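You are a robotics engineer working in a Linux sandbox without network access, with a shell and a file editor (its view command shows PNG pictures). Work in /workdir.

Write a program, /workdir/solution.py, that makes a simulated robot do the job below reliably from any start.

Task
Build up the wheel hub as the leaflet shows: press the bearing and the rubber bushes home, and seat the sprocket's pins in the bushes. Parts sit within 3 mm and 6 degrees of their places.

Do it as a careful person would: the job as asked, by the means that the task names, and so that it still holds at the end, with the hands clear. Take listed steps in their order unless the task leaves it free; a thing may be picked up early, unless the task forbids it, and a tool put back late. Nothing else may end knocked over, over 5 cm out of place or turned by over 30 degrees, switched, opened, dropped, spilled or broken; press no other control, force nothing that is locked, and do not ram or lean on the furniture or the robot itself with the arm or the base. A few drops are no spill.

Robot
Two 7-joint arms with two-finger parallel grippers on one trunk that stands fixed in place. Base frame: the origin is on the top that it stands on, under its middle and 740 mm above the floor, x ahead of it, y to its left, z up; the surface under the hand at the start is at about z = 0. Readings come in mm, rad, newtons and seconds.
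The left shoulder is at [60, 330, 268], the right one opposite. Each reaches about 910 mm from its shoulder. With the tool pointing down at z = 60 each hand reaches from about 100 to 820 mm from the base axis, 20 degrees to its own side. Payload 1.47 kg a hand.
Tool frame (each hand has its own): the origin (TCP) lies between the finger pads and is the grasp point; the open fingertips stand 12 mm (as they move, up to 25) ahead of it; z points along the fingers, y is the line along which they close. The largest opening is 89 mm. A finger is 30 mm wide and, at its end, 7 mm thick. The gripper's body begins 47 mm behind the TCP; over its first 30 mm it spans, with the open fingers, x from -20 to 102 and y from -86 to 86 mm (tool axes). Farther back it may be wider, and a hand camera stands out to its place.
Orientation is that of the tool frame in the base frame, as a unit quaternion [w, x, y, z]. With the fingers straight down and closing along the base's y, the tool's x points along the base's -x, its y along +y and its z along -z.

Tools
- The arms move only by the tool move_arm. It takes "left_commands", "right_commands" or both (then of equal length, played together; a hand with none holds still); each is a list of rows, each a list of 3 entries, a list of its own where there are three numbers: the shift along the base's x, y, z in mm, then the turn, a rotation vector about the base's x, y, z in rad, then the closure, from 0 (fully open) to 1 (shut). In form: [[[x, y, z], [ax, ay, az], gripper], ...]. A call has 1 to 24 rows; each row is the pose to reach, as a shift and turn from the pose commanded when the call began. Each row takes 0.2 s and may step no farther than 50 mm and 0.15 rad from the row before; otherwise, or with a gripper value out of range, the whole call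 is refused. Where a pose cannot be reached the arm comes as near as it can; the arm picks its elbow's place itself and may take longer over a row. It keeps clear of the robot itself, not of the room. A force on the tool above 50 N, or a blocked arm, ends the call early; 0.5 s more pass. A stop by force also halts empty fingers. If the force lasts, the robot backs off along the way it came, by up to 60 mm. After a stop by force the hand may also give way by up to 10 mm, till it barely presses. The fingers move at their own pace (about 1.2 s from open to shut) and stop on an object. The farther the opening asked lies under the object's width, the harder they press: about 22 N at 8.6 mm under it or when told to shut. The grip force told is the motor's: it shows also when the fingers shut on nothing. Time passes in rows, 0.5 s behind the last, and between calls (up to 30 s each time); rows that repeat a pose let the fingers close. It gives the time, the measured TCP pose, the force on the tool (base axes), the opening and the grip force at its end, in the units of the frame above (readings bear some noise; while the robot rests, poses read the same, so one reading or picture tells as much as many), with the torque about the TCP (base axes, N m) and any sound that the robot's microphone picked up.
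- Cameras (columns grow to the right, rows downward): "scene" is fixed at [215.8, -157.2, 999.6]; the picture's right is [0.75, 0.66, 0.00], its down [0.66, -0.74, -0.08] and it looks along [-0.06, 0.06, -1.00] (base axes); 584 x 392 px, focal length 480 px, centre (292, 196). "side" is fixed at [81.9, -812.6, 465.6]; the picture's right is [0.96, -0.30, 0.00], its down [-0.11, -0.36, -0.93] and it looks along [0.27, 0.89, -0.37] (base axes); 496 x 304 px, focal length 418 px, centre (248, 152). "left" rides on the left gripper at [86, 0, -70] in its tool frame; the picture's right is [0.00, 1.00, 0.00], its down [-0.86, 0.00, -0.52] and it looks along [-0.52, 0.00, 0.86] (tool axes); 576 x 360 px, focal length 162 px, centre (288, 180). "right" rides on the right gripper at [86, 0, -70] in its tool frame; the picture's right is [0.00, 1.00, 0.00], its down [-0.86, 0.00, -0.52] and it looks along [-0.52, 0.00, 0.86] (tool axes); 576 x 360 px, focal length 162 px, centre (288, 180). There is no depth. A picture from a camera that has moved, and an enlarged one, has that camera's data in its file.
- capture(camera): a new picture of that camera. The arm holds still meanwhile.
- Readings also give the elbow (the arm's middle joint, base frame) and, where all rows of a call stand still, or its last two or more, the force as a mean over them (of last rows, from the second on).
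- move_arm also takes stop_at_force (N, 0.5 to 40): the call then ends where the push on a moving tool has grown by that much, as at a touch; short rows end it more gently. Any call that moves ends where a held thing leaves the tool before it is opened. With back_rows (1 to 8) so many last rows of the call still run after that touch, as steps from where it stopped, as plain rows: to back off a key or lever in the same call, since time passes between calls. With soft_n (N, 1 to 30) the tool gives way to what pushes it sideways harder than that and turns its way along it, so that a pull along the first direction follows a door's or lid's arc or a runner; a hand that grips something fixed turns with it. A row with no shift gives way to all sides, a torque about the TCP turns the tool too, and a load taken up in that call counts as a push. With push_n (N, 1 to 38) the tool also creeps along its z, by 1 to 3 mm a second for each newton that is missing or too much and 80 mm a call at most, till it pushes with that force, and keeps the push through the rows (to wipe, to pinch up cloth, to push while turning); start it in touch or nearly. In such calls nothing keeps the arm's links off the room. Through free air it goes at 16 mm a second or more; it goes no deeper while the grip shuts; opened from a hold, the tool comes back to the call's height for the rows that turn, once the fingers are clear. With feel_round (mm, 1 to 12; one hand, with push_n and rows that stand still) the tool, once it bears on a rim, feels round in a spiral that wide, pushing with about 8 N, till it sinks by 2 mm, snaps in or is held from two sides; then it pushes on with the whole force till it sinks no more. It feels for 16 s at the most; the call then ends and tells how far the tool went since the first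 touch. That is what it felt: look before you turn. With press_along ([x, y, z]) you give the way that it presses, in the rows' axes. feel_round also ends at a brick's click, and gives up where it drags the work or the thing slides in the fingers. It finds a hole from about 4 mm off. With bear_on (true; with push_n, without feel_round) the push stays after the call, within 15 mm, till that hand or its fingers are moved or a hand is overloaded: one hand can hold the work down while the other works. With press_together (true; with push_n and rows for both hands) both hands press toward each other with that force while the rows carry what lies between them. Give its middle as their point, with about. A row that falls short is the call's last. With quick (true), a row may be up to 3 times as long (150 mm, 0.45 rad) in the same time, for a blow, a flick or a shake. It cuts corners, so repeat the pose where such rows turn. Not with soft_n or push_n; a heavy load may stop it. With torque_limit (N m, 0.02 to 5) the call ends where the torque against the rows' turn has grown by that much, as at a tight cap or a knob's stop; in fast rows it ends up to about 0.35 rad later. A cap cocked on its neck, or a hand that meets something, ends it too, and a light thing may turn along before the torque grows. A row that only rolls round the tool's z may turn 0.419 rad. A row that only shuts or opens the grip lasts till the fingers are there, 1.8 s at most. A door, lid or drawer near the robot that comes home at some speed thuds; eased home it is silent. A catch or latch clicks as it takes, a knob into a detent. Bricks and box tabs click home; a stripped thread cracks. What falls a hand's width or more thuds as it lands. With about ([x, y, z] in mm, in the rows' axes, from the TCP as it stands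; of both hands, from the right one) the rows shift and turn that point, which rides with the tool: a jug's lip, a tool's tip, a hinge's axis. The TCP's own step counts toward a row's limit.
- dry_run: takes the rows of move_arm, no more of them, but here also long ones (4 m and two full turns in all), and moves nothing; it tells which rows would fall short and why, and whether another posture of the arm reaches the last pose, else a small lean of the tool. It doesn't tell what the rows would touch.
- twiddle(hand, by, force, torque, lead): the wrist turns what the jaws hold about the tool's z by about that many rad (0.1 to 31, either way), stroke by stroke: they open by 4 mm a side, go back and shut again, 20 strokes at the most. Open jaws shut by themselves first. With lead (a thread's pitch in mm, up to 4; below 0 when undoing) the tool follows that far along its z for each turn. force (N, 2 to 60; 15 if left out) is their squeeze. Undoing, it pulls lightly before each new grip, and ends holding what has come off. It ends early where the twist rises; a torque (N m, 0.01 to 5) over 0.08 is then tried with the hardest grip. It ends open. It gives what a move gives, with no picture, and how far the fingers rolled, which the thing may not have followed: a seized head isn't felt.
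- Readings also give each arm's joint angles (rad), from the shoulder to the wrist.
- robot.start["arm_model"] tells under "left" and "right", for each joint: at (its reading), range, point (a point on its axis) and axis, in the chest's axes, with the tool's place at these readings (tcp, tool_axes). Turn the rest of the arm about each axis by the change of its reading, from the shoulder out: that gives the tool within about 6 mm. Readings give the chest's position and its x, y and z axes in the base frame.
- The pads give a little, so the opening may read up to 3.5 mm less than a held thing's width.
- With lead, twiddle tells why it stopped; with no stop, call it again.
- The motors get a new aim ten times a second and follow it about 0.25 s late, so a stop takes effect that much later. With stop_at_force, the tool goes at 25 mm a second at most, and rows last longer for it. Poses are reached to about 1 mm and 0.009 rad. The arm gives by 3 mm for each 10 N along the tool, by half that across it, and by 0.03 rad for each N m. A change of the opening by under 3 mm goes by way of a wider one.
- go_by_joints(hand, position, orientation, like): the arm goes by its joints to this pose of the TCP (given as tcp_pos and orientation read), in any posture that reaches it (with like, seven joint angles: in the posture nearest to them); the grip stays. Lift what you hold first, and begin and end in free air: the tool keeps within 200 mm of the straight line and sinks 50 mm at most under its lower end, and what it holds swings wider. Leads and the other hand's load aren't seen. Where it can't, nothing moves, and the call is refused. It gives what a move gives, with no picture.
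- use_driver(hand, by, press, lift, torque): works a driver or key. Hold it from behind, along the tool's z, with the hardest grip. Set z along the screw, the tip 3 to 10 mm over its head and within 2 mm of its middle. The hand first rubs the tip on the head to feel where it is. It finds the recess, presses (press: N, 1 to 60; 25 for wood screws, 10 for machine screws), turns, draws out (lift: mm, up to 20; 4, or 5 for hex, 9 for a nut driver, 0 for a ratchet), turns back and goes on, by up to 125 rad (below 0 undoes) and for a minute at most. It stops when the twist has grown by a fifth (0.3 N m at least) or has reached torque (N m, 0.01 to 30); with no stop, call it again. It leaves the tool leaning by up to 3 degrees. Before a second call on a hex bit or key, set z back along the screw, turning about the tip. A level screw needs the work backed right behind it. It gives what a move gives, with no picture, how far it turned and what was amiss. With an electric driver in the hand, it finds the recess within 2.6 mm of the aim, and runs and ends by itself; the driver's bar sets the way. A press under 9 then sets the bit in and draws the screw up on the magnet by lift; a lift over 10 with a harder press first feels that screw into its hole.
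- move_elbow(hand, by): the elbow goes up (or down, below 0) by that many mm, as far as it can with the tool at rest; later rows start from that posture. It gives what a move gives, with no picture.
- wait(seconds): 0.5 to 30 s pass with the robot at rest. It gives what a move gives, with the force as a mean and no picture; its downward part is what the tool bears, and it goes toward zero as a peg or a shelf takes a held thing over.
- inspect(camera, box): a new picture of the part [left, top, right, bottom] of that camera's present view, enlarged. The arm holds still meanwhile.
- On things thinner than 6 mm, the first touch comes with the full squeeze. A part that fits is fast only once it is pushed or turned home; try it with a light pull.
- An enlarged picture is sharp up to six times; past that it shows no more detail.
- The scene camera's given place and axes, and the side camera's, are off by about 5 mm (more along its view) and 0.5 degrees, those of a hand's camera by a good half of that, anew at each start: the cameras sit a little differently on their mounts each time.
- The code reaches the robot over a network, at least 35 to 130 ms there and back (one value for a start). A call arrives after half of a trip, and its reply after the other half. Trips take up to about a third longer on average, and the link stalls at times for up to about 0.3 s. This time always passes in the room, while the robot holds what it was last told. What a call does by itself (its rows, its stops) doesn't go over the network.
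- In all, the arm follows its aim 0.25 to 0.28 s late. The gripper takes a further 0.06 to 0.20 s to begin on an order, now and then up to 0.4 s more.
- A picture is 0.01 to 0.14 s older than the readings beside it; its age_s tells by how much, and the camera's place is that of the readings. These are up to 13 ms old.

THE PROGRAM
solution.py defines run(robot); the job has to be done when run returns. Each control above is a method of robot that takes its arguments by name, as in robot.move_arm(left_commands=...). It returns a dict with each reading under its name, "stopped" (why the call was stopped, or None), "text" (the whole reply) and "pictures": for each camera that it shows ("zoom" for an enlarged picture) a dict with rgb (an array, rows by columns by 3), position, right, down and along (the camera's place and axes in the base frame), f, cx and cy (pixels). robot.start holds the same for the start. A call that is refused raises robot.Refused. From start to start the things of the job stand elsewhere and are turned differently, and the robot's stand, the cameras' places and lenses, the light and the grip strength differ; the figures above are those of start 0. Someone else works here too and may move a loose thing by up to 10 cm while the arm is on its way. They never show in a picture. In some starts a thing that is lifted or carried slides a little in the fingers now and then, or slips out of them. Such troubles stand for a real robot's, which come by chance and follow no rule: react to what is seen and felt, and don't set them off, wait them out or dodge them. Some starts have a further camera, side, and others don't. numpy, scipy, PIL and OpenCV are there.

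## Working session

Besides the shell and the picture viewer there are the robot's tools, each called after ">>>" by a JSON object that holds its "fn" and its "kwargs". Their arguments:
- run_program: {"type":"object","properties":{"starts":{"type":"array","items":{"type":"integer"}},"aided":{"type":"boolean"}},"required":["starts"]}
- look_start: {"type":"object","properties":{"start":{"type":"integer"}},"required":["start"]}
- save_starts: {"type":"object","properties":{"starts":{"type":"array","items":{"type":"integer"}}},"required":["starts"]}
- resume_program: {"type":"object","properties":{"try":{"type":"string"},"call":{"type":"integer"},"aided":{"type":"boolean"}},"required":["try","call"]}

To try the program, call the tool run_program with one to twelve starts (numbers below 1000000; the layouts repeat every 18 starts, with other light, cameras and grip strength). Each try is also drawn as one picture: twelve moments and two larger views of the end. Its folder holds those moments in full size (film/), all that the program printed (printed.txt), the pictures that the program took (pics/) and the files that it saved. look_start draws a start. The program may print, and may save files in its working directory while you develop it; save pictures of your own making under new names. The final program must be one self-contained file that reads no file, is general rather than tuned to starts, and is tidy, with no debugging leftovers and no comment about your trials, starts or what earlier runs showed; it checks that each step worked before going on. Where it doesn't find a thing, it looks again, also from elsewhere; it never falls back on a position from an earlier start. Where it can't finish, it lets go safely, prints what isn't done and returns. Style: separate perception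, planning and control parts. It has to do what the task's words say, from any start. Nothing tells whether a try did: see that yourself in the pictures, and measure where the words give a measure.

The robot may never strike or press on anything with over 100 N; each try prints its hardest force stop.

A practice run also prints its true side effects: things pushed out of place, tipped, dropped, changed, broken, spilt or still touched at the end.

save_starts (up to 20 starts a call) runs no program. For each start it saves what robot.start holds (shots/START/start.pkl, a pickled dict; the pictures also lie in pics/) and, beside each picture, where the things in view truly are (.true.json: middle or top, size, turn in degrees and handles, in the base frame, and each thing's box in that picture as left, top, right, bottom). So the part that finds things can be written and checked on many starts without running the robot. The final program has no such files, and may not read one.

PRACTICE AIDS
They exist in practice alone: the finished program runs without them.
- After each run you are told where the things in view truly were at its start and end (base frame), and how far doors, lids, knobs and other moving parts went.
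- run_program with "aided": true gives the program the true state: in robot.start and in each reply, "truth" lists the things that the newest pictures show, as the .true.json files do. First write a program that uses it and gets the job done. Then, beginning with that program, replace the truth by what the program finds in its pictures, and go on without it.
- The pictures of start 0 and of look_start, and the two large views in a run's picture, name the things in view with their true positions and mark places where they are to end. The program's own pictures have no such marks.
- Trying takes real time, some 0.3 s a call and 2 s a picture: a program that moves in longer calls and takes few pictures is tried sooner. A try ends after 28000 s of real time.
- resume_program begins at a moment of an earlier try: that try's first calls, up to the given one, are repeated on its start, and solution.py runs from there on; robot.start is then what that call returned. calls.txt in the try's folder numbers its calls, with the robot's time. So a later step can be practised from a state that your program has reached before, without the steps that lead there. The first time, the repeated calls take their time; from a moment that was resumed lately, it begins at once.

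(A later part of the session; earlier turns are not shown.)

```bash
cd /workdir; cat src/f_arms.py; cat src/a_head.py
```

```text
# ======================================================================================
# Control: the arms and their cameras
# ======================================================================================

NATURAL_JOINTS = [0.0, -0.5, 0.0, 2.0, 0.0, 1.5, 0.0]      # elbow up, shoulder and wrist in the middle of their ranges


class Setback(Exception):
    """A step didn't work out; it can be tried again. If it has lost a part, place tells about where."""

    def __init__(self, reason, place=None):
        super().__init__(reason)
        self.place = place


class Arms:
    """The robot's calls, in terms of poses."""

    def __init__(self, robot):
        self.robot = robot
        self.reading = robot.start
        self.opening = {hand: self.gap(hand) for hand in HANDS}
        self.load = dict.fromkeys(HANDS)
        self.mount = {hand: Mount() for hand in HANDS}
        self.lens = {}

    def pose(self, hand):
        w, x, y, z = self.reading[hand + "_orientation"]
        return Pose(np.array(self.reading[hand + "_tcp_pos"], float), Rotation.from_quat([x, y, z, w]).as_matrix())

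    def aim(self, hand):
        """The present pose, with the yaw counted as the last joint has turned."""
        aim = Aim.of(self.pose(hand))
        turned = aim.arm_heading(hand) + SIDE[hand] * self.reading[hand + "_joint angles"][6]
        return replace(aim, yaw=turned + wrap(aim.yaw - turned))

    def gap(self, hand):
        return float(self.reading[hand + "_finger_gap"])

    def side_force(self, hand):
        return at_height(self.reading[hand + "_contact_force"], 0)

    def rows(self, hand, poses, base):
        closure = float(np.clip(1 - self.opening[hand] / FULL_GAP, 0, 1))
        return [[(pose.p - base.p).tolist(), rotvec(pose.R @ base.R.T).tolist(), closure] for pose in poses]

    def call(self, tool, **arguments):
        """One call, whose readings are kept; gives why it was stopped, if it was."""
        try:
            reply = self.reading = getattr(self.robot, tool)(**arguments)
        except self.robot.Refused as refusal:
            raise Setback(f"{tool} was refused: {refusal}") from refusal
        for hand, load in self.load.items():
            if load and (self.gap(hand) < 0.5 * load.width or "left the" in str(reply["stopped"])):
                self.load[hand] = None
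                raise Setback(f"the {load.kind} slipped out of the {hand} hand", load.at(self.pose(hand)).p)
        return reply["stopped"]

    def send(self, commands, **options):
        return self.call("move_arm", **{hand + "_commands": rows for hand, rows in commands.items()}, **options)

    def follow(self, paths, rest=2, **options):
        """Run through poses that are a row apart, with one hand or both."""
        bases = {hand: self.pose(hand) for hand in paths}
        paths = {hand: between(bases[hand], path[0], 45.0, 0.14) + path[1:] for hand, path in paths.items()}
        count = max(len(path) for path in paths.values()) + rest
        paths = {hand: path + [path[-1]] * (count - len(path)) for hand, path in paths.items()}
        for first in range(0, count, 22):
            pieces = {hand: path[first:first + 22] for hand, path in paths.items()}
            stopped = self.send({hand: self.rows(hand, pieces[hand], bases[hand]) for hand in paths}, **options)
            if stopped:
                return stopped
            bases = {hand: piece[-1] for hand, piece in pieces.items()}
        return None

    def line(self, hand, goal, step=30.0, rest=2, **options):
        """Straight to a pose nearby."""
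        return self.follow({hand: between(self.pose(hand), goal, step)}, rest, **options)

    def settle(self, hand, goal, within=0.6):
        """To a pose nearby, corrected till the hand is really there."""
        stopped = self.line(hand, goal, 12.0)
        for _ in range(3):
            now = self.pose(hand)
            if stopped or (apart(now.p, goal.p) < within and abs(now.p[2] - goal.p[2]) < 1.2):
                break
            stopped = self.line(hand, Pose(now.p + 0.65 * (goal.p - now.p), goal.R), rest=1)
        if stopped or np.linalg.norm(self.pose(hand).p - goal.p) > 4:
            raise Setback(f"the {hand} hand didn't get to its place")

    def feel_to(self, hand, goal, force, step=4.0):
        """Slowly to a pose, till something is touched; tells whether it was."""
        return bool(self.line(hand, goal, step, rest=1, stop_at_force=force))

    def bear_down(self, hand, force, aside=ORIGIN.p, **options):
        self.send({hand: self.rows(hand, [upright(aside)] * 5, ORIGIN)}, push_n=force, press_along=[0, 0, -1], **options)

    def ease_in(self, hand):
        """Under a light push, give way to a rim that presses the held part sideways."""
        aside = ORIGIN.p
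        for _ in range(5):
            self.bear_down(hand, 3.5, aside)
            if np.linalg.norm(self.side_force(hand)) < 1.4:
                break
            aside = 0.7 * unit(self.side_force(hand))

    def fingers(self, hand, opening):
        self.opening[hand] = opening
        self.send({hand: self.rows(hand, [ORIGIN] * 2, ORIGIN)})

    def lift_elbow(self, hand):
        """The arm lets its elbow drift sideways as it works; this puts it back on top."""
        self.call("move_elbow", hand=hand, by=150)

    def wound_up(self, hand):
        """Whether the shoulder or the wrist has come round to its far side, near the joints' ends."""
        angles = self.reading[hand + "_joint angles"]
        return max(abs(angles[2]), abs(angles[4])) > 1.7 or angles[5] < 0

    def unwind(self, hand, pose):
        x, y, z, w = Rotation.from_matrix(pose.R).as_quat().tolist()
        self.call("go_by_joints", hand=hand, position=pose.p.tolist(), orientation=[w, x, y, z], like=NATURAL_JOINTS)

    def reaches(self, hand, corners):
        """Whether the arm could go by these corners."""
        poses = trace(hand, corners, 120.0, 0.6)[-24:]
        try:
            reply = self.robot.dry_run(**{hand + "_commands": self.rows(hand, poses, self.pose(hand))})
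        except self.robot.Refused:
            return False
        return not any("fall short" in key and value for key, value in reply.items())

    def whole_view(self, hand):
        """The hand camera's picture at the start, with the camera's pose in the tool's frame."""
        if hand not in self.lens:
            view = View(self.robot.capture(camera=hand)["pictures"][hand], self.mount[hand])
            self.lens[hand] = view, self.pose(hand).inverse() @ view.given
        return self.lens[hand]

    def picture(self, hand, box):
        """An enlarged picture of a box, given in shares of the hand camera's view."""
        whole, in_tool = self.whole_view(hand)
        pixels = np.round(np.array(box) * np.tile(whole.size, 2)).astype(int).tolist()
        picture = self.robot.inspect(camera=hand, box=pixels)["pictures"]["zoom"]
        return HandView(picture, self.mount[hand], self.pose(hand), in_tool, self.gap(hand))

    def look(self, hand, point, radius):
        """An enlarged picture of what lies within radius of a point."""
        whole, in_tool = self.whole_view(hand)
        camera = self.pose(hand) @ in_tool
        v = camera.local(point + radius * np.r_[ray(np.arange(12) * np.pi / 6), [UP / 3, -UP / 3]])
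        shares = (whole.centre + whole.f * v[:, :2] / np.maximum(v[:, 2:], 10)) / whole.size
        low, high = np.clip(shares.min(0), 0, 1), np.clip(shares.max(0), 0, 1)
        half = np.clip((high - low).max(), 1 / 6, 1) / 2
        middle = np.clip((low + high) / 2, half, 1 - half)
        return self.picture(hand, np.r_[middle - half, middle + half])
"""Build up the wheel hub: spacer tube, bearing, four rubber bushes, sprocket.

Perception  finds the parts and the obstacles in pictures of the hand cameras.
Planning    chooses the hand, the grasp and a path that is clear of the obstacles.
Control     moves the arms, by feel where they touch, and checks each step.

Lengths are in mm and angles in rad, in the base frame unless a name says otherwise.
"""
from copy import copy
from dataclasses import dataclass, replace
from functools import cached_property, lru_cache
from itertools import combinations, product

import cv2
import numpy as np
from scipy import ndimage
from scipy.optimize import least_squares
from scipy.spatial import cKDTree
from scipy.spatial.transform import Rotation

HANDS = ("left", "right")
OTHER = {"left": "right", "right": "left"}
UP = np.array([0.0, 0.0, 1.0])
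QUARTER = np.pi / 2
TALLEST = 275.0         # nothing on the bench stands higher

# Outer radius, bore radius and height of each part.
SIZE = {
    "hub": (55.9, 9.3, 56.0),
    "tube": (8.95, 6.25, 34.0),
    "bearing": (15.9, 5.95, 10.0),
    "bush": (10.95, 5.75, 22.0),
    "sprocket": (60.0, 8.35, 42.0),
}
HUB_TOP = 56.0
HUB_FLANGE = 66.0
SEAT_RADIUS = 16.15
POCKET_RADIUS = 11.27
PITCH = 38.0            # radius of the circle of the pockets, and of the sprocket's pins
SEAL_RADII = (8.62, 13.38)  # the bearing's red seal
FACE_RINGS = {"tube": (6.25,), "bearing": (5.9, *SEAL_RADII), "bush": (5.75, 9.85)}     # edges on an end face
CHAMFER = {"tube": (0.75, 1.5), "bearing": (0.6, 0.6), "bush": (1.15, 2.0)}      # across and along the axis
BOSS_RADIUS, BOSS_TOP_RADIUS = 20.0, 19.1
COLLAR_RADIUS = 25.6
HOLE_RADIUS, HOLE_PITCH = 7.4, 40.0     # the sprocket's holes, between its pins
TEETH = 28
TOOTH = ([0.0, 0.19, 0.31, 0.44, 0.56, 0.69, 0.81, 1.0],        # from a tip to a valley
         [60.0, 59.5, 58.2, 56.1, 54.6, 53.5, 52.9, 52.5])
PLATE_TOP, NUT_TOP = 20.0, 23.4     # above the ends of the sprocket's pins

# Height of the rim that a part has to pass, and of its foot once it is home.
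RIM = {"tube": 40.0, "bearing": 56.0, "bush": 56.0, "sprocket": 62.0}
HOME = {"tube": 12.0, "bearing": 46.0, "bush": 40.0, "sprocket": 47.0}


# ======================================================================================
# Geometry
# ======================================================================================

def wrap(angle, period=2 * np.pi):
    return (angle + period / 2) % period - period / 2


def unit(v):
    return v / np.maximum(np.linalg.norm(v, axis=-1, keepdims=True), 1e-9)


def turn(vector):
    return Rotation.from_rotvec(vector).as_matrix()


def rotvec(matrix):
    return Rotation.from_matrix(matrix).as_rotvec()


def swing(a, b):
    """The least turn that takes one direction into another, less than a quarter turn away."""
    normal = np.cross(a, b)
    return turn(unit(normal) * np.arcsin(min(1.0, np.linalg.norm(normal))))


def heading(v):
    return float(np.arctan2(v[1], v[0]))


def ray(angle):
    """Level unit vector(s) with the given heading."""
    angle = np.asarray(angle, float)
    return np.stack([np.cos(angle), np.sin(angle), np.zeros_like(angle)], -1)


def at_height(p, z):
    return np.array([p[0], p[1], z], float)


def apart(a, b):
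    """Level distance between two points."""
    return float(np.hypot(a[0] - b[0], a[1] - b[1]))


@dataclass(frozen=True)
class Pose:
    """A place and three axes (the columns of R)."""
    p: np.ndarray
    R: np.ndarray

    def __matmul__(self, other):
        return Pose(self.p + self.R @ other.p, self.R @ other.R)

    def inverse(self):
        return Pose(-self.R.T @ self.p, self.R.T)

    def apply(self, points):
        return self.p + np.asarray(points) @ self.R.T

    def local(self, points):
        return (np.asarray(points) - self.p) @ self.R

    def shifted(self, by):
        return Pose(self.p + by, self.R)

    @property
    def yaw(self):
        return heading(self.R[:, 0])

    @property
    def lean(self):
        """Angle between the z axis and the vertical, either way up."""
        return float(np.arccos(min(1.0, abs(self.R[2, 2]))))


def upright(p, yaw=0.0):
    return Pose(np.array(p, float), turn(yaw * UP))


def leaning(p, direction, lean):
    return Pose(p, turn(direction * UP) @ turn([0.0, lean, 0.0]))


def tool_axes(yaw, tilt=0.0):
    """Fingers down, the camera's side toward yaw; a tilt over 0 lowers the camera."""
    return turn(yaw * UP) @ np.diag([1.0, -1.0, -1.0]) @ turn([0.0, -tilt, 0.0])


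@dataclass(eq=False)
class Part:
    """A part, with its pose at the middle of its axis. The yaw of the hub points at
    a pocket, that of the sprocket at a pin."""
    kind: str
    pose: Pose
    score: float = 0.0

    @property
    def p(self):
        return self.pose.p

    @property
    def fallen(self):
        return self.pose.lean > 0.17

    @property
    def half_height(self):
        radius, _, height = SIZE[self.kind]
        return height / 2 * np.cos(self.pose.lean) + (radius * np.sin(self.pose.lean) if self.fallen else 0)

    @property
    def top(self):
        return self.p[2] + self.half_height

    @property
    def foot(self):
        return self.p[2] - self.half_height


def standing(kind, p, yaw=0.0, floor=0.0, score=0.0):
    return Part(kind, upright(at_height(p, floor + SIZE[kind][2] / 2), yaw), score)


# ======================================================================================
# Solids: the parts, the hand and the robot's fixed pieces
# ======================================================================================

ORIGIN = upright([0.0, 0.0, 0.0])


def signed_distance(excess):
    return np.linalg.norm(np.maximum(excess, 0), axis=-1) + np.minimum(excess.max(-1), 0)


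@dataclass(frozen=True)
class Box:
    pose: Pose
    low: tuple
    high: tuple

    def distance(self, points):
        v = self.pose.local(points)
        return signed_distance(np.maximum(self.low - v, v - self.high))

    def surface(self, step):
        ticks = [np.linspace(a, b, int(np.ceil((b - a) / step)) + 1) for a, b in zip(self.low, self.high)]
        v = np.stack(np.meshgrid(*ticks), -1).reshape(-1, 3)
        return self.pose.apply(v[((v == self.low) | (v == self.high)).any(1)])


@dataclass(frozen=True)
class Cylinder:
    pose: Pose
    radius: float
    low: float
    high: float

    def distance(self, points):
        v = self.pose.local(points)
        axial = np.maximum(self.low - v[..., 2], v[..., 2] - self.high)
        return signed_distance(np.stack([np.hypot(v[..., 0], v[..., 1]) - self.radius, axial], -1))

    def surface(self, step):
        around = ray(np.linspace(0, 2 * np.pi, int(2 * np.pi * self.radius / step) + 4, endpoint=False))
        levels = np.linspace(self.low, self.high, int(np.ceil((self.high - self.low) / step)) + 1)
        return self.pose.apply((self.radius * around[:, None] + levels[:, None] * UP).reshape(-1, 3))


def part_solids(part):
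    radius, _, height = SIZE[part.kind]
    foot, top = -height / 2, height / 2
    if part.kind == "sprocket":
        plate = foot + PLATE_TOP
        return [Cylinder(part.pose, BOSS_TOP_RADIUS, plate, top),
                Cylinder(part.pose, radius, plate - 5, plate),
                Cylinder(part.pose, PITCH + 6, foot, plate - 5)]
    solids = [Cylinder(part.pose, radius, foot, top)]
    if part.kind == "hub":
        solids.append(Cylinder(part.pose, HUB_FLANGE, foot, foot + 10))
    return solids


def fingertip(gap):
    """How far the fingertips stand ahead of the TCP at this opening."""
    return float(np.interp(gap, [0, 32, 45, 65, 89], [24.5, 24.8, 23.5, 19.5, 12.0]))


def finger_solids(tool, gap):
    tip, inner = fingertip(gap), gap / 2
    steps = [(7, tip - 12, tip, 15), (13, tip - 38, tip - 12, 15), (22, -45, tip - 38, 12)]
    return [Box(tool, (-half, min(s * inner, s * (inner + thick)), back), (half, max(s * inner, s * (inner + thick)), front))
            for s in (-1, 1) for thick, back, front, half in steps]


def hand_solids(tool, gap):
    links, knuckles = gap / 2 + 36, float(np.interp(gap, [0, 36, 55, 89], [60, 70, 77, 86]))
    return finger_solids(tool, gap) + [
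        Box(tool, (-9, -links, -45), (9, links, -30)),
        Box(tool, (-9, -knuckles, -75), (9, knuckles, -45)),
        Box(tool, (-26, -54, -85), (32, 54, -45)),
        Box(tool, (-58, -54, -185), (40, 56, -85)),
        Box(tool, (40, -15, -128), (80, 15, -90)),
        Box(tool, (76, -15, -102), (114, 15, -65)),
        Cylinder(tool, 62, -310, -185),
    ]


WRIST_BACK, WRIST_OFFSET = 247.0, 76.0      # the wrist's joint, behind the TCP and off the tool's axis
CAMERA = np.array([86.0, 0.0, -70.0])       # in the tool's frame
POST = [Cylinder(ORIGIN, 50, 0, 40), Cylinder(ORIGIN, 31, 40, 88), Box(ORIGIN, (-105, -26, 88), (70, 26, 106)),
        Cylinder(Pose(np.array([-5.0, 0.0, 106.0]), turn([0.0, -0.226, 0.0])), 20, 0, 600)]
SHOULDER = {"left": np.array([60.0, 330.0, 268.0]), "right": np.array([60.0, -330.0, 268.0])}
ARM_BASES = [Cylinder(upright(at_height(p, 0)), radius, 0, top)
             for p in SHOULDER.values() for radius, top in ((64, 12), (54, 330))]
```

```bash
cd /workdir; cat src/e_plan.py
```

```text
# ======================================================================================
# Planning
# ======================================================================================

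SIDE = {"left": 1.0, "right": -1.0}
FULL_GAP = 89.0
SAFE_HEIGHT = 340.0     # of the TCP, over everything that stands on the bench
MOST_ROLL = 2.3         # of the last joint; beyond it the elbow swings out
GRIP_DEPTH = {"tube": 11.0, "bearing": 6.0, "bush": 11.0, "sprocket": 15.0}     # fingertips under the top
STANDOFF = 50.0         # from which a part is looked at before it is taken
ALL_YAWS = np.radians(np.arange(0, 360, 15))
TILTS = np.radians([0, 12, -12, 20, -20, 28, -30, -42])
STEEPEST = (-1.2, 0.6)  # tilts with which the hand can come down to the table
DETOUR = 5.0            # cost of putting a part down to take it anew
HOPELESS = 25.0         # a cost from which on a way isn't tried
MIDDLE = np.array([240.0, 0.0, 0.0])        # of the space in which both hands work freely
AHEAD = Grid((230, -700), (750, 700), 15.0)     # where other things stand on the bench


@dataclass(frozen=True)
class Aim:
    """A pose of the tool in which the fingers close along a level line."""
    p: np.ndarray
    yaw: float
    tilt: float = 0.0

    @classmethod
    def of(cls, pose):
        yaw = heading(pose.R[:, 1]) + QUARTER
        return cls(pose.p, yaw, float(np.arctan2(-pose.R[:, 2] @ ray(yaw), -pose.R[2, 2])))

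    @property
    def pose(self):
        return Pose(self.p, tool_axes(self.yaw, self.tilt))

    def back(self, by):
        return replace(self, p=self.p - by * self.pose.R[:, 2])

    def at(self, z):
        return replace(self, p=at_height(self.p, z))

    def arm_heading(self, hand):
        return heading(self.back(150).p - SHOULDER[hand])

    def roll(self, hand):
        """How far the hand is turned from the plane of its arm."""
        return wrap(self.yaw - self.arm_heading(hand))

    def within_roll(self, hand):
        """The same pose, with the yaw counted the way that the last joint can turn."""
        return replace(self, yaw=self.arm_heading(hand) + self.roll(hand))


@dataclass(frozen=True)
class Load:
    """A part in the hand, with its pose in the tool's frame."""
    kind: str
    pose: Pose

    def at(self, tool):
        return Part(self.kind, tool @ self.pose)

    @property
    def endwise(self):
        return abs(self.pose.R[1, 2]) > 0.7

    @property
    def width(self):
        return SIZE[self.kind][2] if self.endwise else grip_width(self.kind)

    @property
    def tilt(self):
        """The tilt of the tool at which the part is upright."""
        return QUARTER if self.endwise else wrap(np.arctan2(-self.pose.R[0, 2], -self.pose.R[2, 2]), np.pi)

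    @property
    def contact(self):
        """Length of the line along which the pads bear on the part."""
        radius, _, height = SIZE[self.kind]
        along = np.arange(NUT_TOP if self.kind == "sprocket" else 1.5, height - 1, 0.5) - height / 2
        line = self.pose.p + np.arange(-radius, radius, 0.5)[:, None] * UP if self.endwise else self.pose.apply(along[:, None] * UP)
        return 0.5 * np.sum((np.abs(line[:, 0]) < 15) & (line[:, 2] < fingertip(self.width)))

    def squared(self):
        """As the closing fingers leave the part: in their middle, and square to their pads."""
        axis = self.pose.R[:, 2]
        square = unit(axis * ([0, 1, 0] if self.endwise else [1, 0, 1]))
        return Load(self.kind, Pose(self.pose.p * [1, 0, 1], swing(axis, square) @ self.pose.R))

    def aim(self, p, yaw, tilt):
        """The tool that holds the part's middle at p."""
        return Aim(p - tool_axes(yaw, tilt) @ self.pose.p, yaw, tilt)

    def overhang(self, tool):
        """How far the part stands out under the fingertips."""
        return lowest_tip(tool, self.width) - self.at(tool).foot


@dataclass(frozen=True)
class Way:
    """A way to do something: with which hand, in what pose, and how wide its fingers stand."""
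    cost: float
    hand: str
    aim: Aim
    gap: float


def grip_width(kind):
    return 2 * (BOSS_RADIUS if kind == "sprocket" else SIZE[kind][0])


def lowest_tip(tool, gap):
    return tool.apply([[x, 0, fingertip(gap)] for x in (-15, 15)])[:, 2].min()


def footprint(part):
    radius, _, height = SIZE[part.kind]
    return HUB_FLANGE if part.kind == "hub" else np.hypot(radius, height / 2) if part.fallen else radius


@lru_cache(maxsize=None)
def hand_surface(gap):
    solids = hand_solids(ORIGIN, gap)
    return np.concatenate([solid.surface(6 if k < 6 else 12) for k, solid in enumerate(solids)])


class Scene:
    """What is known of the bench: the hub with what sits in it, the loose parts, and
    everything else as a cloud of points."""

    def __init__(self):
        self.hub = None
        self.seated = []        # poses in the hub's frame
        self.loose = []
        self.cloud = np.zeros((0, 3))
        self.unseen = np.zeros((0, 3))
        self.tree = cKDTree(self.unseen)
        self.failures = []      # ways that didn't work out
        self.searched = []      # places where a close look found nothing

    def assembly(self):
        return [self.hub, *carried(self.seated, self.hub.pose)]

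    def parts(self):
        return self.loose + (self.assembly() if self.hub else [])

    def free_slots(self, kind):
        """The places in the hub, in its frame, that wait for a part of this kind."""
        places = PITCH * ray(QUARTER * np.arange(4)) if kind == "bush" else [ORIGIN.p]
        slots = [standing(kind, place, floor=HOME[kind] - self.hub.p[2]) for place in places]
        return [slot for slot in slots if all(np.linalg.norm(slot.p - part.p) > 1 for part in self.seated)]

    def in_hub(self, slot):
        return carried([slot], self.hub.pose)[0]

    def stock(self, kind):
        """The clearest loose parts of a kind, as many as are still needed at most."""
        return clearest_first(part for part in self.loose if part.kind == kind)[:len(self.free_slots(kind))]

    def doubted(self, parts):
        """The parts, the clearest first; one counts for less where a close look has found nothing."""
        return clearest_first(replace(part, score=part.score - 0.15 * sum(apart(part.p, place) < 12 for place in self.searched))
                              for part in parts)

    def lacks(self, kind):
        return len(self.stock(kind)) < len(self.free_slots(kind))

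    def add(self, part):
        """A part that has been found: in a place of its own in the hub, or loose."""
        for slot in self.free_slots(part.kind):
            sunk = part.top < HUB_TOP if part.kind == "tube" else part.foot < RIM[part.kind] - 2
            if sunk and part.pose.lean < 0.6 and apart(part.p, self.in_hub(slot).p) < 4:
                self.seated.append(slot)
                return
        self.loose.append(part)
        self.explain([part])

    def clear(self, place):
        """Whether a place has nothing tall right over it, and isn't in the robot."""
        return (self.tree.query(at_height(place, max(place[2] + 30, 60)))[0] > 16
                and all(solid.distance(place) > 3 for solid in POST + ARM_BASES))

    def map_obstacles(self, clouds):
        """Keep the raised points that are neither the robot's nor a part's. clouds: (view, points in its frame)."""
        clouds = [(view, view.camera.apply(points)) for view, points in clouds]
        self.unseen = unseen_space(clouds, AHEAD)
        points = np.concatenate([points for _, points in clouds])
        for solid in POST:
            points = points[solid.distance(points) > 15]
        for shoulder in SHOULDER.values():
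            points = points[np.hypot(*(points - shoulder)[:, :2].T) > np.interp(points[:, 2], [120, 220], [85, 170])]
        cells, counts = np.unique(np.round(points / 5).astype(int), axis=0, return_counts=True)
        self.cloud = 5.0 * cells[counts > 1]
        self.explain(self.parts())

    def explain(self, parts):
        """Take the points of these parts out of the obstacles, and stand the rest on the table."""
        for part in parts:
            self.cloud, self.unseen = (points[np.hypot(*(points - part.p)[:, :2].T) > footprint(part) + 12]
                                       for points in (self.cloud, self.unseen))
        if len(self.cloud):
            self.cloud = self.cloud[cKDTree(self.cloud).query_ball_point(self.cloud, 13, return_length=True) >= 8]
        columns = [self.cloud - drop * UP for drop in np.arange(0, TALLEST, 10)]
        self.tree = cKDTree(np.unique(np.concatenate([self.unseen] + [column[column[:, 2] > 0] for column in columns]), axis=0))

    def room(self, tool, gap, load=None, touching=()):
        """How much nearer the hand and its load could safely come to anything, up to 30 mm.
        Parts that they are meant to touch don't count."""
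        points = tool.apply(hand_surface(int(round(gap))))
        room = points[np.abs(tool.local(points)[:, 2]) > 30, 2].min() - 8
        if load:
            points = np.concatenate([points] + [solid.surface(8) for solid in part_solids(load.at(tool))])
        room = min(room, self.tree.query(points, distance_upper_bound=45)[0].min() - 12)
        solids = [(solid, 6) for solid in POST + ARM_BASES]
        solids += [(solid, 3) for part in self.parts() if all(apart(part.p, other.p) > 1 for other in touching)
                   for solid in part_solids(part)]
        for solid, margin in solids:
            if solid.distance(tool.p) < 220:
                room = min(room, solid.distance(points).min() - margin)
        return float(min(room, 30.0))


def arm_room(hand, tool):
    """How far the arm is from being folded right up, or from meeting the other one's shoulder."""
    wrist, other = np.array([0, 0, -WRIST_BACK]), SHOULDER[OTHER[hand]]
    x, y, z = tool.local(SHOULDER[hand]) - wrist
    return min(np.hypot(np.hypot(x, y) - WRIST_OFFSET, z) - 135,
               apart(tool.apply(wrist), other) - 180, apart(tool.apply(CAMERA), other) - 120)


def cramped(room):
    """Cost of having only this much room."""
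    return max(0.0, 20 - room) / 8 + (10 - 2 * room if room < 0 else 0.0)


def awkward(hand, aim):
    """Cost of a posture: a wrist near its stop, a folded or stretched arm, a reach across."""
    reach, roll = apart(aim.back(150).p, SHOULDER[hand]), abs(aim.roll(hand))
    return (8 * max(0.0, roll - MOST_ROLL + 0.3) + 0.1 * roll + 3 * abs(aim.tilt) + cramped(arm_room(hand, aim.pose))
            + max(0.0, reach - 560) / 40 + max(0.0, -SIDE[hand] * aim.p[1]) / 250)


def rate(scene, aims, gaps, touching=(), hands=HANDS):
    """The ways to come down to these aims, the cheapest first. The fingers stand as wide as there is room for."""
    def effort(hand, aim):
        failed = [way.aim for way in scene.failures if way.hand == hand and apart(way.aim.p, aim.p) < 40]
        again = sum(4 * np.exp(-4 * wrap(aim.yaw - other.yaw) ** 2 - 30 * (aim.tilt - other.tilt) ** 2) for other in failed)
        return max(awkward(hand, aim), awkward(hand, aim.back(STANDOFF))) + again

    ways = []
    for aim in aims:
        efforts = {hand: effort(hand, aim) for hand in hands}
        for gap in gaps if min(efforts.values()) < HOPELESS else ():
            room = min(scene.room(aim.back(by).pose, gap, touching=touching) for by in (0, STANDOFF))
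            ways += [Way(cramped(room) + (gaps[0] - gap) / 15 + efforts[hand], hand, aim.within_roll(hand), gap) for hand in hands]
            if room > 8:
                break
    return cheapest(ways)


def cheapest(ways, now=None):
    """The ways that are worth trying, in order; from a pose that the hand has now, turning costs too."""
    return sorted((way for way in ways if way.cost < HOPELESS),
                  key=lambda way: way.cost + (0.3 * abs(way.aim.yaw - now.yaw) if now else 0))


def tips_at(place, corner, yaw, tilt, gap):
    """The tool with the middle of its fingertips over a place and their lowest corner at this height."""
    aim = Aim(place - tool_axes(yaw, tilt)[:, 2] * fingertip(gap), yaw, tilt)
    return aim.at(aim.p[2] + corner - lowest_tip(aim.pose, gap))


def grip_aim(part, yaw, tilt):
    """The tool round a standing part, with the fingers clear of what it stands on."""
    floor = part.foot + (NUT_TOP if part.kind == "sprocket" else 0)
    corner = max(part.top - GRIP_DEPTH[part.kind] - 6 * abs(np.sin(tilt)), floor + 2.5)
    beyond = np.sign(tilt) * np.interp(abs(tilt), [0.35, 0.7], [6, 12]) * np.cos(tilt)
    return tips_at(part.p - beyond * ray(yaw), corner, yaw, tilt, grip_width(part.kind))


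def held(part, tool):
    return Load(part.kind, tool.inverse() @ part.pose)


def fits_in(load):
    """Whether a part held like this can be put into the hub."""
    overhang = load.overhang(Aim(ORIGIN.p, 0.0, load.tilt).pose)
    return abs(load.tilt) < STEEPEST[1] and overhang > (20.0 if load.kind == "tube" else 3.2)


def stands_up(load):
    """Whether a part held like this can be stood on the table."""
    return STEEPEST[0] < load.tilt < STEEPEST[1] and load.overhang(Aim(ORIGIN.p, 0.0, load.tilt).pose) > 0.5


def placings(scene, load, home, hands=HANDS, yaws=ALL_YAWS):
    """Ways to put a held part into its place in the hub."""
    if not fits_in(load):
        return []
    aims = [load.aim(home.p, yaw, load.tilt) for yaw in yaws]
    aims = [aim.at(aim.p[2] + max(0.0, HUB_TOP + 1.5 - lowest_tip(aim.pose, load.width))) for aim in aims]
    return rate(scene, aims, [load.width + 12], scene.assembly(), hands)


def grasps(scene, part, home):
    """Ways to take a standing part, with the cost of then getting it to its place."""
    def least(ways, hand):
        return min((way.cost for way in ways if way.hand == hand), default=HOPELESS)

    width, ways, direct = grip_width(part.kind), [], HOPELESS
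    for tilt in TILTS if part.kind != "sprocket" else TILTS[:5]:
        if ways and ways[0].cost < 6 * abs(tilt):
            break
        onward = placings(scene, held(part, grip_aim(part, 0.0, tilt).pose), home, yaws=ALL_YAWS[::2])
        direct = min(direct, *(least(onward, hand) for hand in HANDS))
        ways = cheapest(ways + [replace(way, cost=way.cost + min(least(onward, way.hand), direct + DETOUR)) for way in
                                rate(scene, [grip_aim(part, yaw, tilt) for yaw in ALL_YAWS], [width + 22, width + 10], [part])])
    return ways


def sprocket_rescues(scene, part):
    """Ways to take the leaning sprocket by its boss."""
    direction, ways = heading(part.pose.R[:, 2]), []
    tipping = leaning(part.p, direction, part.pose.lean) @ upright(part.p, direction).inverse()
    for yaw, tilt in product((direction, direction + np.pi), [*TILTS, -0.9, -1.05]):
        aim = Aim.of(tipping @ grip_aim(Part(part.kind, upright(part.p)), yaw, tilt).pose)
        ways += [replace(way, cost=way.cost + 2 * abs(tilt) + DETOUR * (not fits_in(held(part, aim.pose))))
                 for way in rate(scene, [aim], [62, 50], [part])]
    return cheapest(ways)


def rescues(scene, part):
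    """Ways to take a part that lies or leans: by its sides so that it can be stood up, or
    any way, to lay it where there is more room."""
    if part.kind == "sprocket":
        return sprocket_rescues(scene, part)
    radius, ways = SIZE[part.kind][0], []
    quarters = (0, 2, 1, 3) if part.pose.lean > 1.25 else (0, 2)
    corners = {max(2.5, round(part.p[2] - depth)) for depth in (radius - 3, radius / 2, 2, -3, -8)}
    for yaw, tilt in product(heading(part.pose.R[:, 2]) + QUARTER * np.array(quarters), np.radians([0, 14, -14, 28, -28, 35, -42])):
        options = []
        for along, corner in product(range(-24, 25, 2), corners):
            aim = tips_at(part.p + along * ray(yaw), corner, yaw, tilt, grip_width(part.kind))
            load = held(part, aim.pose)
            if load.contact > 5 and aim.pose.local(part.p)[2] > -5:
                options.append((max(0, 14 - load.contact) / 2 + abs(along) / 20 + 2 * DETOUR * (not stands_up(load)), aim, load))
        options.sort(key=lambda option: option[0])
        for cost, aim, load in options[:4] + options[4::len(options) // 8 + 1]:
            rated = rate(scene, [aim], [load.width + 18, load.width + 8], [part])
            ways += [replace(way, cost=way.cost + cost) for way in rated]
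    return cheapest(ways)


def pressings(scene, home):
    """Ways to press on a part with the shut fingertips. Tilted, they bear with an edge, beside its bore."""
    aims = []
    for tilt in TILTS[:3]:
        tip = np.array([np.sign(tilt) * (15 - SIZE[home.kind][1]), 0, fingertip(0)])
        aims += [Aim(home.p - tool_axes(yaw, tilt) @ tip, yaw, tilt) for yaw in ALL_YAWS]
    aims = [aim.at(aim.p[2] + home.top - lowest_tip(aim.pose, 0)) for aim in aims]
    return rate(scene, aims, [0.0], scene.assembly())


def lookouts(scene, hand, place, height, behind=20.0):
    """Poses from which the camera looks down on a place."""
    return rate(scene, [Aim(at_height(place - behind * ray(yaw), height), yaw) for yaw in ALL_YAWS], [FULL_GAP], hands=[hand])


def lookouts_round(scene, hand, place, lowest=140):
    """Three ways to look down on a place, turned well apart."""
    def cost(triple):
        return sum(way.cost for way in triple) + 6 * np.linalg.norm(ray([way.aim.yaw for way in triple]).mean(0))

    best = {}
    for way in cheapest(replace(way, cost=way.cost + up / 20) for up in (0, 30, 70) for way in lookouts(scene, hand, place, lowest + up)):
        best.setdefault(round(wrap(way.aim.yaw), 2), way)
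    return sorted(min(combinations(best.values(), 3), key=cost, default=()), key=lambda way: SIDE[hand] * way.aim.yaw)


def between(start, goal, step, angle=0.12):
    """Poses on the straight way to a goal, a row apart."""
    shift, spin = goal.p - start.p, rotvec(goal.R @ start.R.T)
    count = int(max(np.linalg.norm(shift) / step, np.linalg.norm(spin) / angle)) + 1
    return [Pose(start.p + share * shift, turn(share * spin) @ start.R) for share in np.linspace(0, 1, count + 1)[1:]]


def trace(hand, corners, step=40.0, angle=0.13):
    """Poses from corner to corner, a row apart, that keep away from the arm's own foot."""
    poses = []
    for a, b in zip(corners, corners[1:]):
        nearest = min(230.0, apart(a.p, SHOULDER[hand]), apart(b.p, SHOULDER[hand]))
        length = max(np.linalg.norm(b.p - a.p) / step, np.hypot(b.yaw - a.yaw, b.tilt - a.tilt) / angle)
        shares = np.linspace(0, 1, 101)
        out = a.p + shares[:, None] * (b.p - a.p) - SHOULDER[hand]
        out[:, :2] *= np.maximum(1, nearest / np.hypot(*out[:, :2].T))[:, None]
        rows = np.r_[0, np.maximum(np.linalg.norm(np.diff(out, axis=0), axis=1) / step, length / 100).cumsum()]
        for share in np.interp(np.linspace(0, rows[-1], int(np.ceil(rows[-1] - 0.01)) + 1), rows, shares)[1:]:
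            p = SHOULDER[hand] + [np.interp(share, shares, column) for column in out.T]
            poses.append(Aim(p, a.yaw + share * (b.yaw - a.yaw), a.tilt + share * (b.tilt - a.tilt)).pose)
    return poses or [corners[-1].pose]


def route(scene, hand, start, goal, gap, load=None):
    """Corners of a way to the goal that keeps clear of everything."""
    def room_at(pose):
        return min(scene.room(pose, gap, load), arm_room(hand, pose) + 10)

    goal = goal.within_roll(hand)
    high = max(min(start.p[2], SAFE_HEIGHT), goal.p[2])
    heights = [z for z in (high, high + 30, high + 70, high + 130) if z < SAFE_HEIGHT] + [max(high, SAFE_HEIGHT)]
    middle = np.array([190.0, (start.p[1] + goal.p[1]) / 2 * 0.7, 0.0])
    wanted = min(15.0, room_at(start.pose), room_at(goal.pose)) - 1
    best, best_room = None, -np.inf
    for z in heights:
        a, b = start.at(z), goal.at(z)
        ways = [[a, b], [a, replace(a, p=b.p), b], [a, replace(b, p=a.p), b],
                [a, replace(a, p=at_height(middle, z)), replace(b, p=at_height(middle, z)), b]]
        for way in ways:
            corners, room = [start, *way, goal], np.inf
            for pose in trace(hand, corners, 22.0, 0.18):
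                room = min(room, room_at(pose))
                if room <= best_room:
                    break
            if room > best_room:
                best, best_room = corners, room
            if best_room >= wanted:
                return best
    return best


def survey_stations(shift):
    """Poses of both hands for the pictures of the whole bench, in groups of three for stereo."""
    groups = []
    for x, forward in ((385, -50), (75, 50)):
        group = []
        for dx, dy in ((0, 0), (forward, 0), (forward, 50)):
            aims = {}
            for hand, y in (("left", 100), ("right", -130 if x < 200 else -170)):
                yaw = -SIDE[hand] * np.radians(150)
                camera = np.array([x + dx, y + SIDE[hand] * dy, SAFE_HEIGHT]) + np.array(shift) * [1, SIDE[hand], 1]
                aims[hand] = Aim(camera - CAMERA[0] * ray(yaw), yaw)
            group.append(aims)
        groups.append(group)
    return groups


def parking(hand):
    return Aim(np.array([260.0, SIDE[hand] * 590, SAFE_HEIGHT + 80]), -SIDE[hand] * 0.2)


def past_load(aim, hub):
    """The pose drawn back so that the camera sees the hub past a wide part in the hand."""
    camera, along = aim.pose.apply(CAMERA), aim.pose.R[:, 2]
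    seen = camera + along * (HUB_TOP - camera[2]) / along[2]
    return replace(aim, p=aim.p + at_height(hub.p - seen, 0) + 6 * ray(aim.yaw))


def line_up(tool, load, home):
    """The pose of the tool, turned as little as can be, in which its load is at home."""
    axes = load.at(tool).pose.R
    correction = swing(axes[:, 2] * np.sign(axes[2, 2]), UP)
    if load.kind == "sprocket":
        correction = turn(wrap(home.pose.yaw - heading((correction @ axes)[:, 0]), QUARTER) * UP) @ correction
    return Pose(home.p - correction @ tool.R @ load.pose.p, correction @ tool.R)


def free_spots(scene, near, kind, most=4):
    """Places on the table with room all round them, where both hands can work."""
    places = Grid((130, -300), (370, 240), 15.0).points(5).reshape(-1, 3)
    solids = POST[:1] + ARM_BASES + [solid for part in scene.parts() for solid in part_solids(part)]
    gaps = np.min([scene.tree.query(places + 15 * UP)[0] - 15] + [solid.distance(places) for solid in solids], 0)
    folded = np.max([240 - np.linalg.norm((places - shoulder)[:, :2], axis=1) for shoulder in SHOULDER.values()], 0)
    costs = (np.maximum(0, 70 + SIZE[kind][0] - gaps) + np.maximum(0, folded)) / 10 + np.linalg.norm((places - near)[:, :2], axis=1) / 200
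    spots = []
    for k in np.argsort(costs):
        if len(spots) < most and gaps[k] > SIZE[kind][0] + 10 and all(apart(places[k], spot) > 50 for spot in spots):
            spots.append(places[k])
    return spots


def depositings(scene, hand, load, now):
    """Ways to put a held part on the table: upright if it can be stood up, else as it is,
    and best so that it can then be taken at a slant."""
    def onward(part):
        width = grip_width(part.kind)
        slanted = [tips_at(part.p, 2.5, heading(part.pose.R[:, 2]) + half, 0.5, width) for half in (0, np.pi)]
        return min([3 * DETOUR] + [way.cost for way in rate(scene, slanted, [width + 18])]) if part.fallen else 0.0

    for tilt in (load.tilt, now.tilt) if stands_up(load) else (now.tilt,):
        ways = []
        for order, spot in enumerate(free_spots(scene, now.p, load.kind)):
            aims = [load.aim(spot, yaw, tilt) for yaw in ALL_YAWS]
            aims = [aim.at(aim.p[2] - min(load.at(aim.pose).foot, lowest_tip(aim.pose, load.width) - 1)) for aim in aims]
            ways += [replace(way, cost=way.cost + order / 2 + onward(load.at(way.aim.pose)))
                     for way in rate(scene, aims, [load.width + 16], hands=[hand])]
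        if cheapest(ways):
            return cheapest(ways, now)
    return []
```

```bash
cd /workdir; ls runs | tail -8; cat dev/ctx.sh; sh dev/ctx.sh 022_start119 feel_round 16 6 190; echo; sh dev/ctx.sh 022_start115 feel_round 18 6 190
```

```text
020_start27
021_start30
022_start114
022_start115
022_start116
022_start117
022_start118
022_start119
#!/bin/bash
# ctx.sh RUN PATTERN BEFORE AFTER [width]
grep -B${3:-6} -A${4:-1} -E "$2" runs/$1/trace.txt | sed -E 's/ cpu[0-9.]+//; s/^ +/ /; s/stopped in row ([0-9]+) \((left|right) hand\): /S\1:/; s/the force on the tool changed by as much as was asked; the commanded pose now lies[^{]*/touch /; s/ j7 [-0-9.]+ el[-0-9,.]+//; s/, .press_along.: \[0, 0, -1\]//; s/  +/ /g; s/stop_at_force/saf/' | cut -c1-${5:-230}
 -> View <hub [275. -45.1 28. ] lean0.0 yaw45.1 s0.95>
 see_load right
 #200 inspect right [240, 180, 336, 240]
 fit_in_hand View <bush [301.8 -72.7 95.7] lean0.3 yaw0.0 s0.00>
 -> <bush [301.8 -72.5 95.9] lean0.5 yaw90.0 s0.91> 
 -> True inhand [ 0.6 -0.1 24.3]
 -> True 
 insert right <bush [ -0. -38. 23.] lean0.0 yaw0.0 s0.00>
 #201 t307.7 4 r [302.4 -72.2 97.1] F[-0.9 -0.6 0.5] gap21.1 
 #202 t309.4 9 {'saf': 3} r [303.6 -70.9 91.4] F[0.4 0.4 0.4] gap21.1 S5:touch 
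 #203 t310.9 5 {'push_n': 3.5} r [303.5 -70.7 91.3] F[-0.7 0. 3.3] gap21.1 
 #204 t312.0 6 {'saf': 3} r [303.3 -70.8 91.3] F[-0.8 -0.3 1. ] gap21.1 S2:touch 
 #205 t313.6 5 {'push_n': 3.5} r [303.5 -70.5 91.3] F[ 0.4 -0.2 2.6] gap21.1 
 #206 t314.7 6 {'saf': 3} r [303.2 -70.9 91.1] F[-1. -0.4 -0.6] gap21.1 S3:touch 
 #207 t316.3 5 {'push_n': 3.5} r [303.2 -71. 90.8] F[-1.8 -0.5 3.2] gap21.1 
 #208 t317.9 5 {'push_n': 3.5} r [301.9 -71.1 85.6] F[-0.9 -0.2 0.7] gap21.1 
 #209 t335.5 5 {'push_n': 4, 'feel_round': 3} r [299. -79.9 81.3] F[ 4.8 -1.6 4.9] gap21.1 the right tool went since the :[-3.1, -8.7, -0.1]
 in_line right <bush [ -0. -38. 23.] lean0.0 yaw0.0 s0.00>
 see_hub right
 #210 inspect right [98, 86, 361, 250]
 -> View <hub [274.8 -51. 28. ] lean0.0 yaw41.4 s0.94>
 -> True 
 let_go right

 route 4 z142
 #297 t522.6 7 r [286.5 22.8 142.3] F[-1. 0.3 -4.2] gap40.4 
 see_load right
 #298 inspect right [171, 99, 400, 242]
 fit_in_hand View <sprocket [286. 24.6 111.1] lean0.3 yaw25.8 s0.00>
 -> <sprocket [286.2 24.6 111. ] lean0.8 yaw23.0 s0.78> 
 -> True inhand [ 8.2 0.2 30.3]
 -> True 
 insert right <sprocket [ 0. 0. 40.] lean0.0 yaw0.0 s0.00>
 #299 t524.6 4 r [285.3 22.1 120.6] F[ 0.4 0.1 -4.8] gap39.6 
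 #300 t525.6 2 r [284.5 23.5 120.6] F[ 0. -0.6 -5. ] gap39.6 
 #301 t526.6 2 r [285.6 23.8 120.1] F[ 1.5 0.3 -3.9] gap39.6 
 #302 t528.0 13 {'saf': 3} r [285.2 24.1 115.6] F[ 0.3 -0.7 -3.6] gap39.6 S4:touch 
 #303 t529.5 5 {'push_n': 3.5} r [286.1 24.2 115.9] F[-0.1 0.8 -2.5] gap39.6 
 #304 t530.5 11 {'saf': 3} r [285.9 24.1 115.9] F[-0.1 -0.1 -2.7] gap39.6 S2:touch 
 #305 t532.1 5 {'push_n': 3.5} r [286. 24.2 115.9] F[-0.6 -0.1 -0.2] gap39.6 
 #306 t533.1 11 {'saf': 3} r [285.7 23.9 115.9] F[ 0.1 0.4 -2.9] gap39.6 S2:touch 
 #307 t534.7 5 {'push_n': 3.5} r [285.8 23.8 115.8] F[ 0.1 -1.1 0. ] gap39.6 
 #308 t541.0 5 {'push_n': 4, 'feel_round': 3} r [284.4 24.6 113.3] F[ 1.8 1.1 -3.9] gap39.6 S5:it sank and bears again, or is held from two sides; the commanded pose is now the measured one 
 #309 t542.5 5 r [283.4 24.4 142. ] F[ 1.2 0. -4.7] gap39.6 
 !! Setback("the sprocket didn't go in")
 !! Setback("the sprocket didn't go in")
 !! Setback("the sprocket didn't go in")
do_step 6
 bring sprocket 6
```

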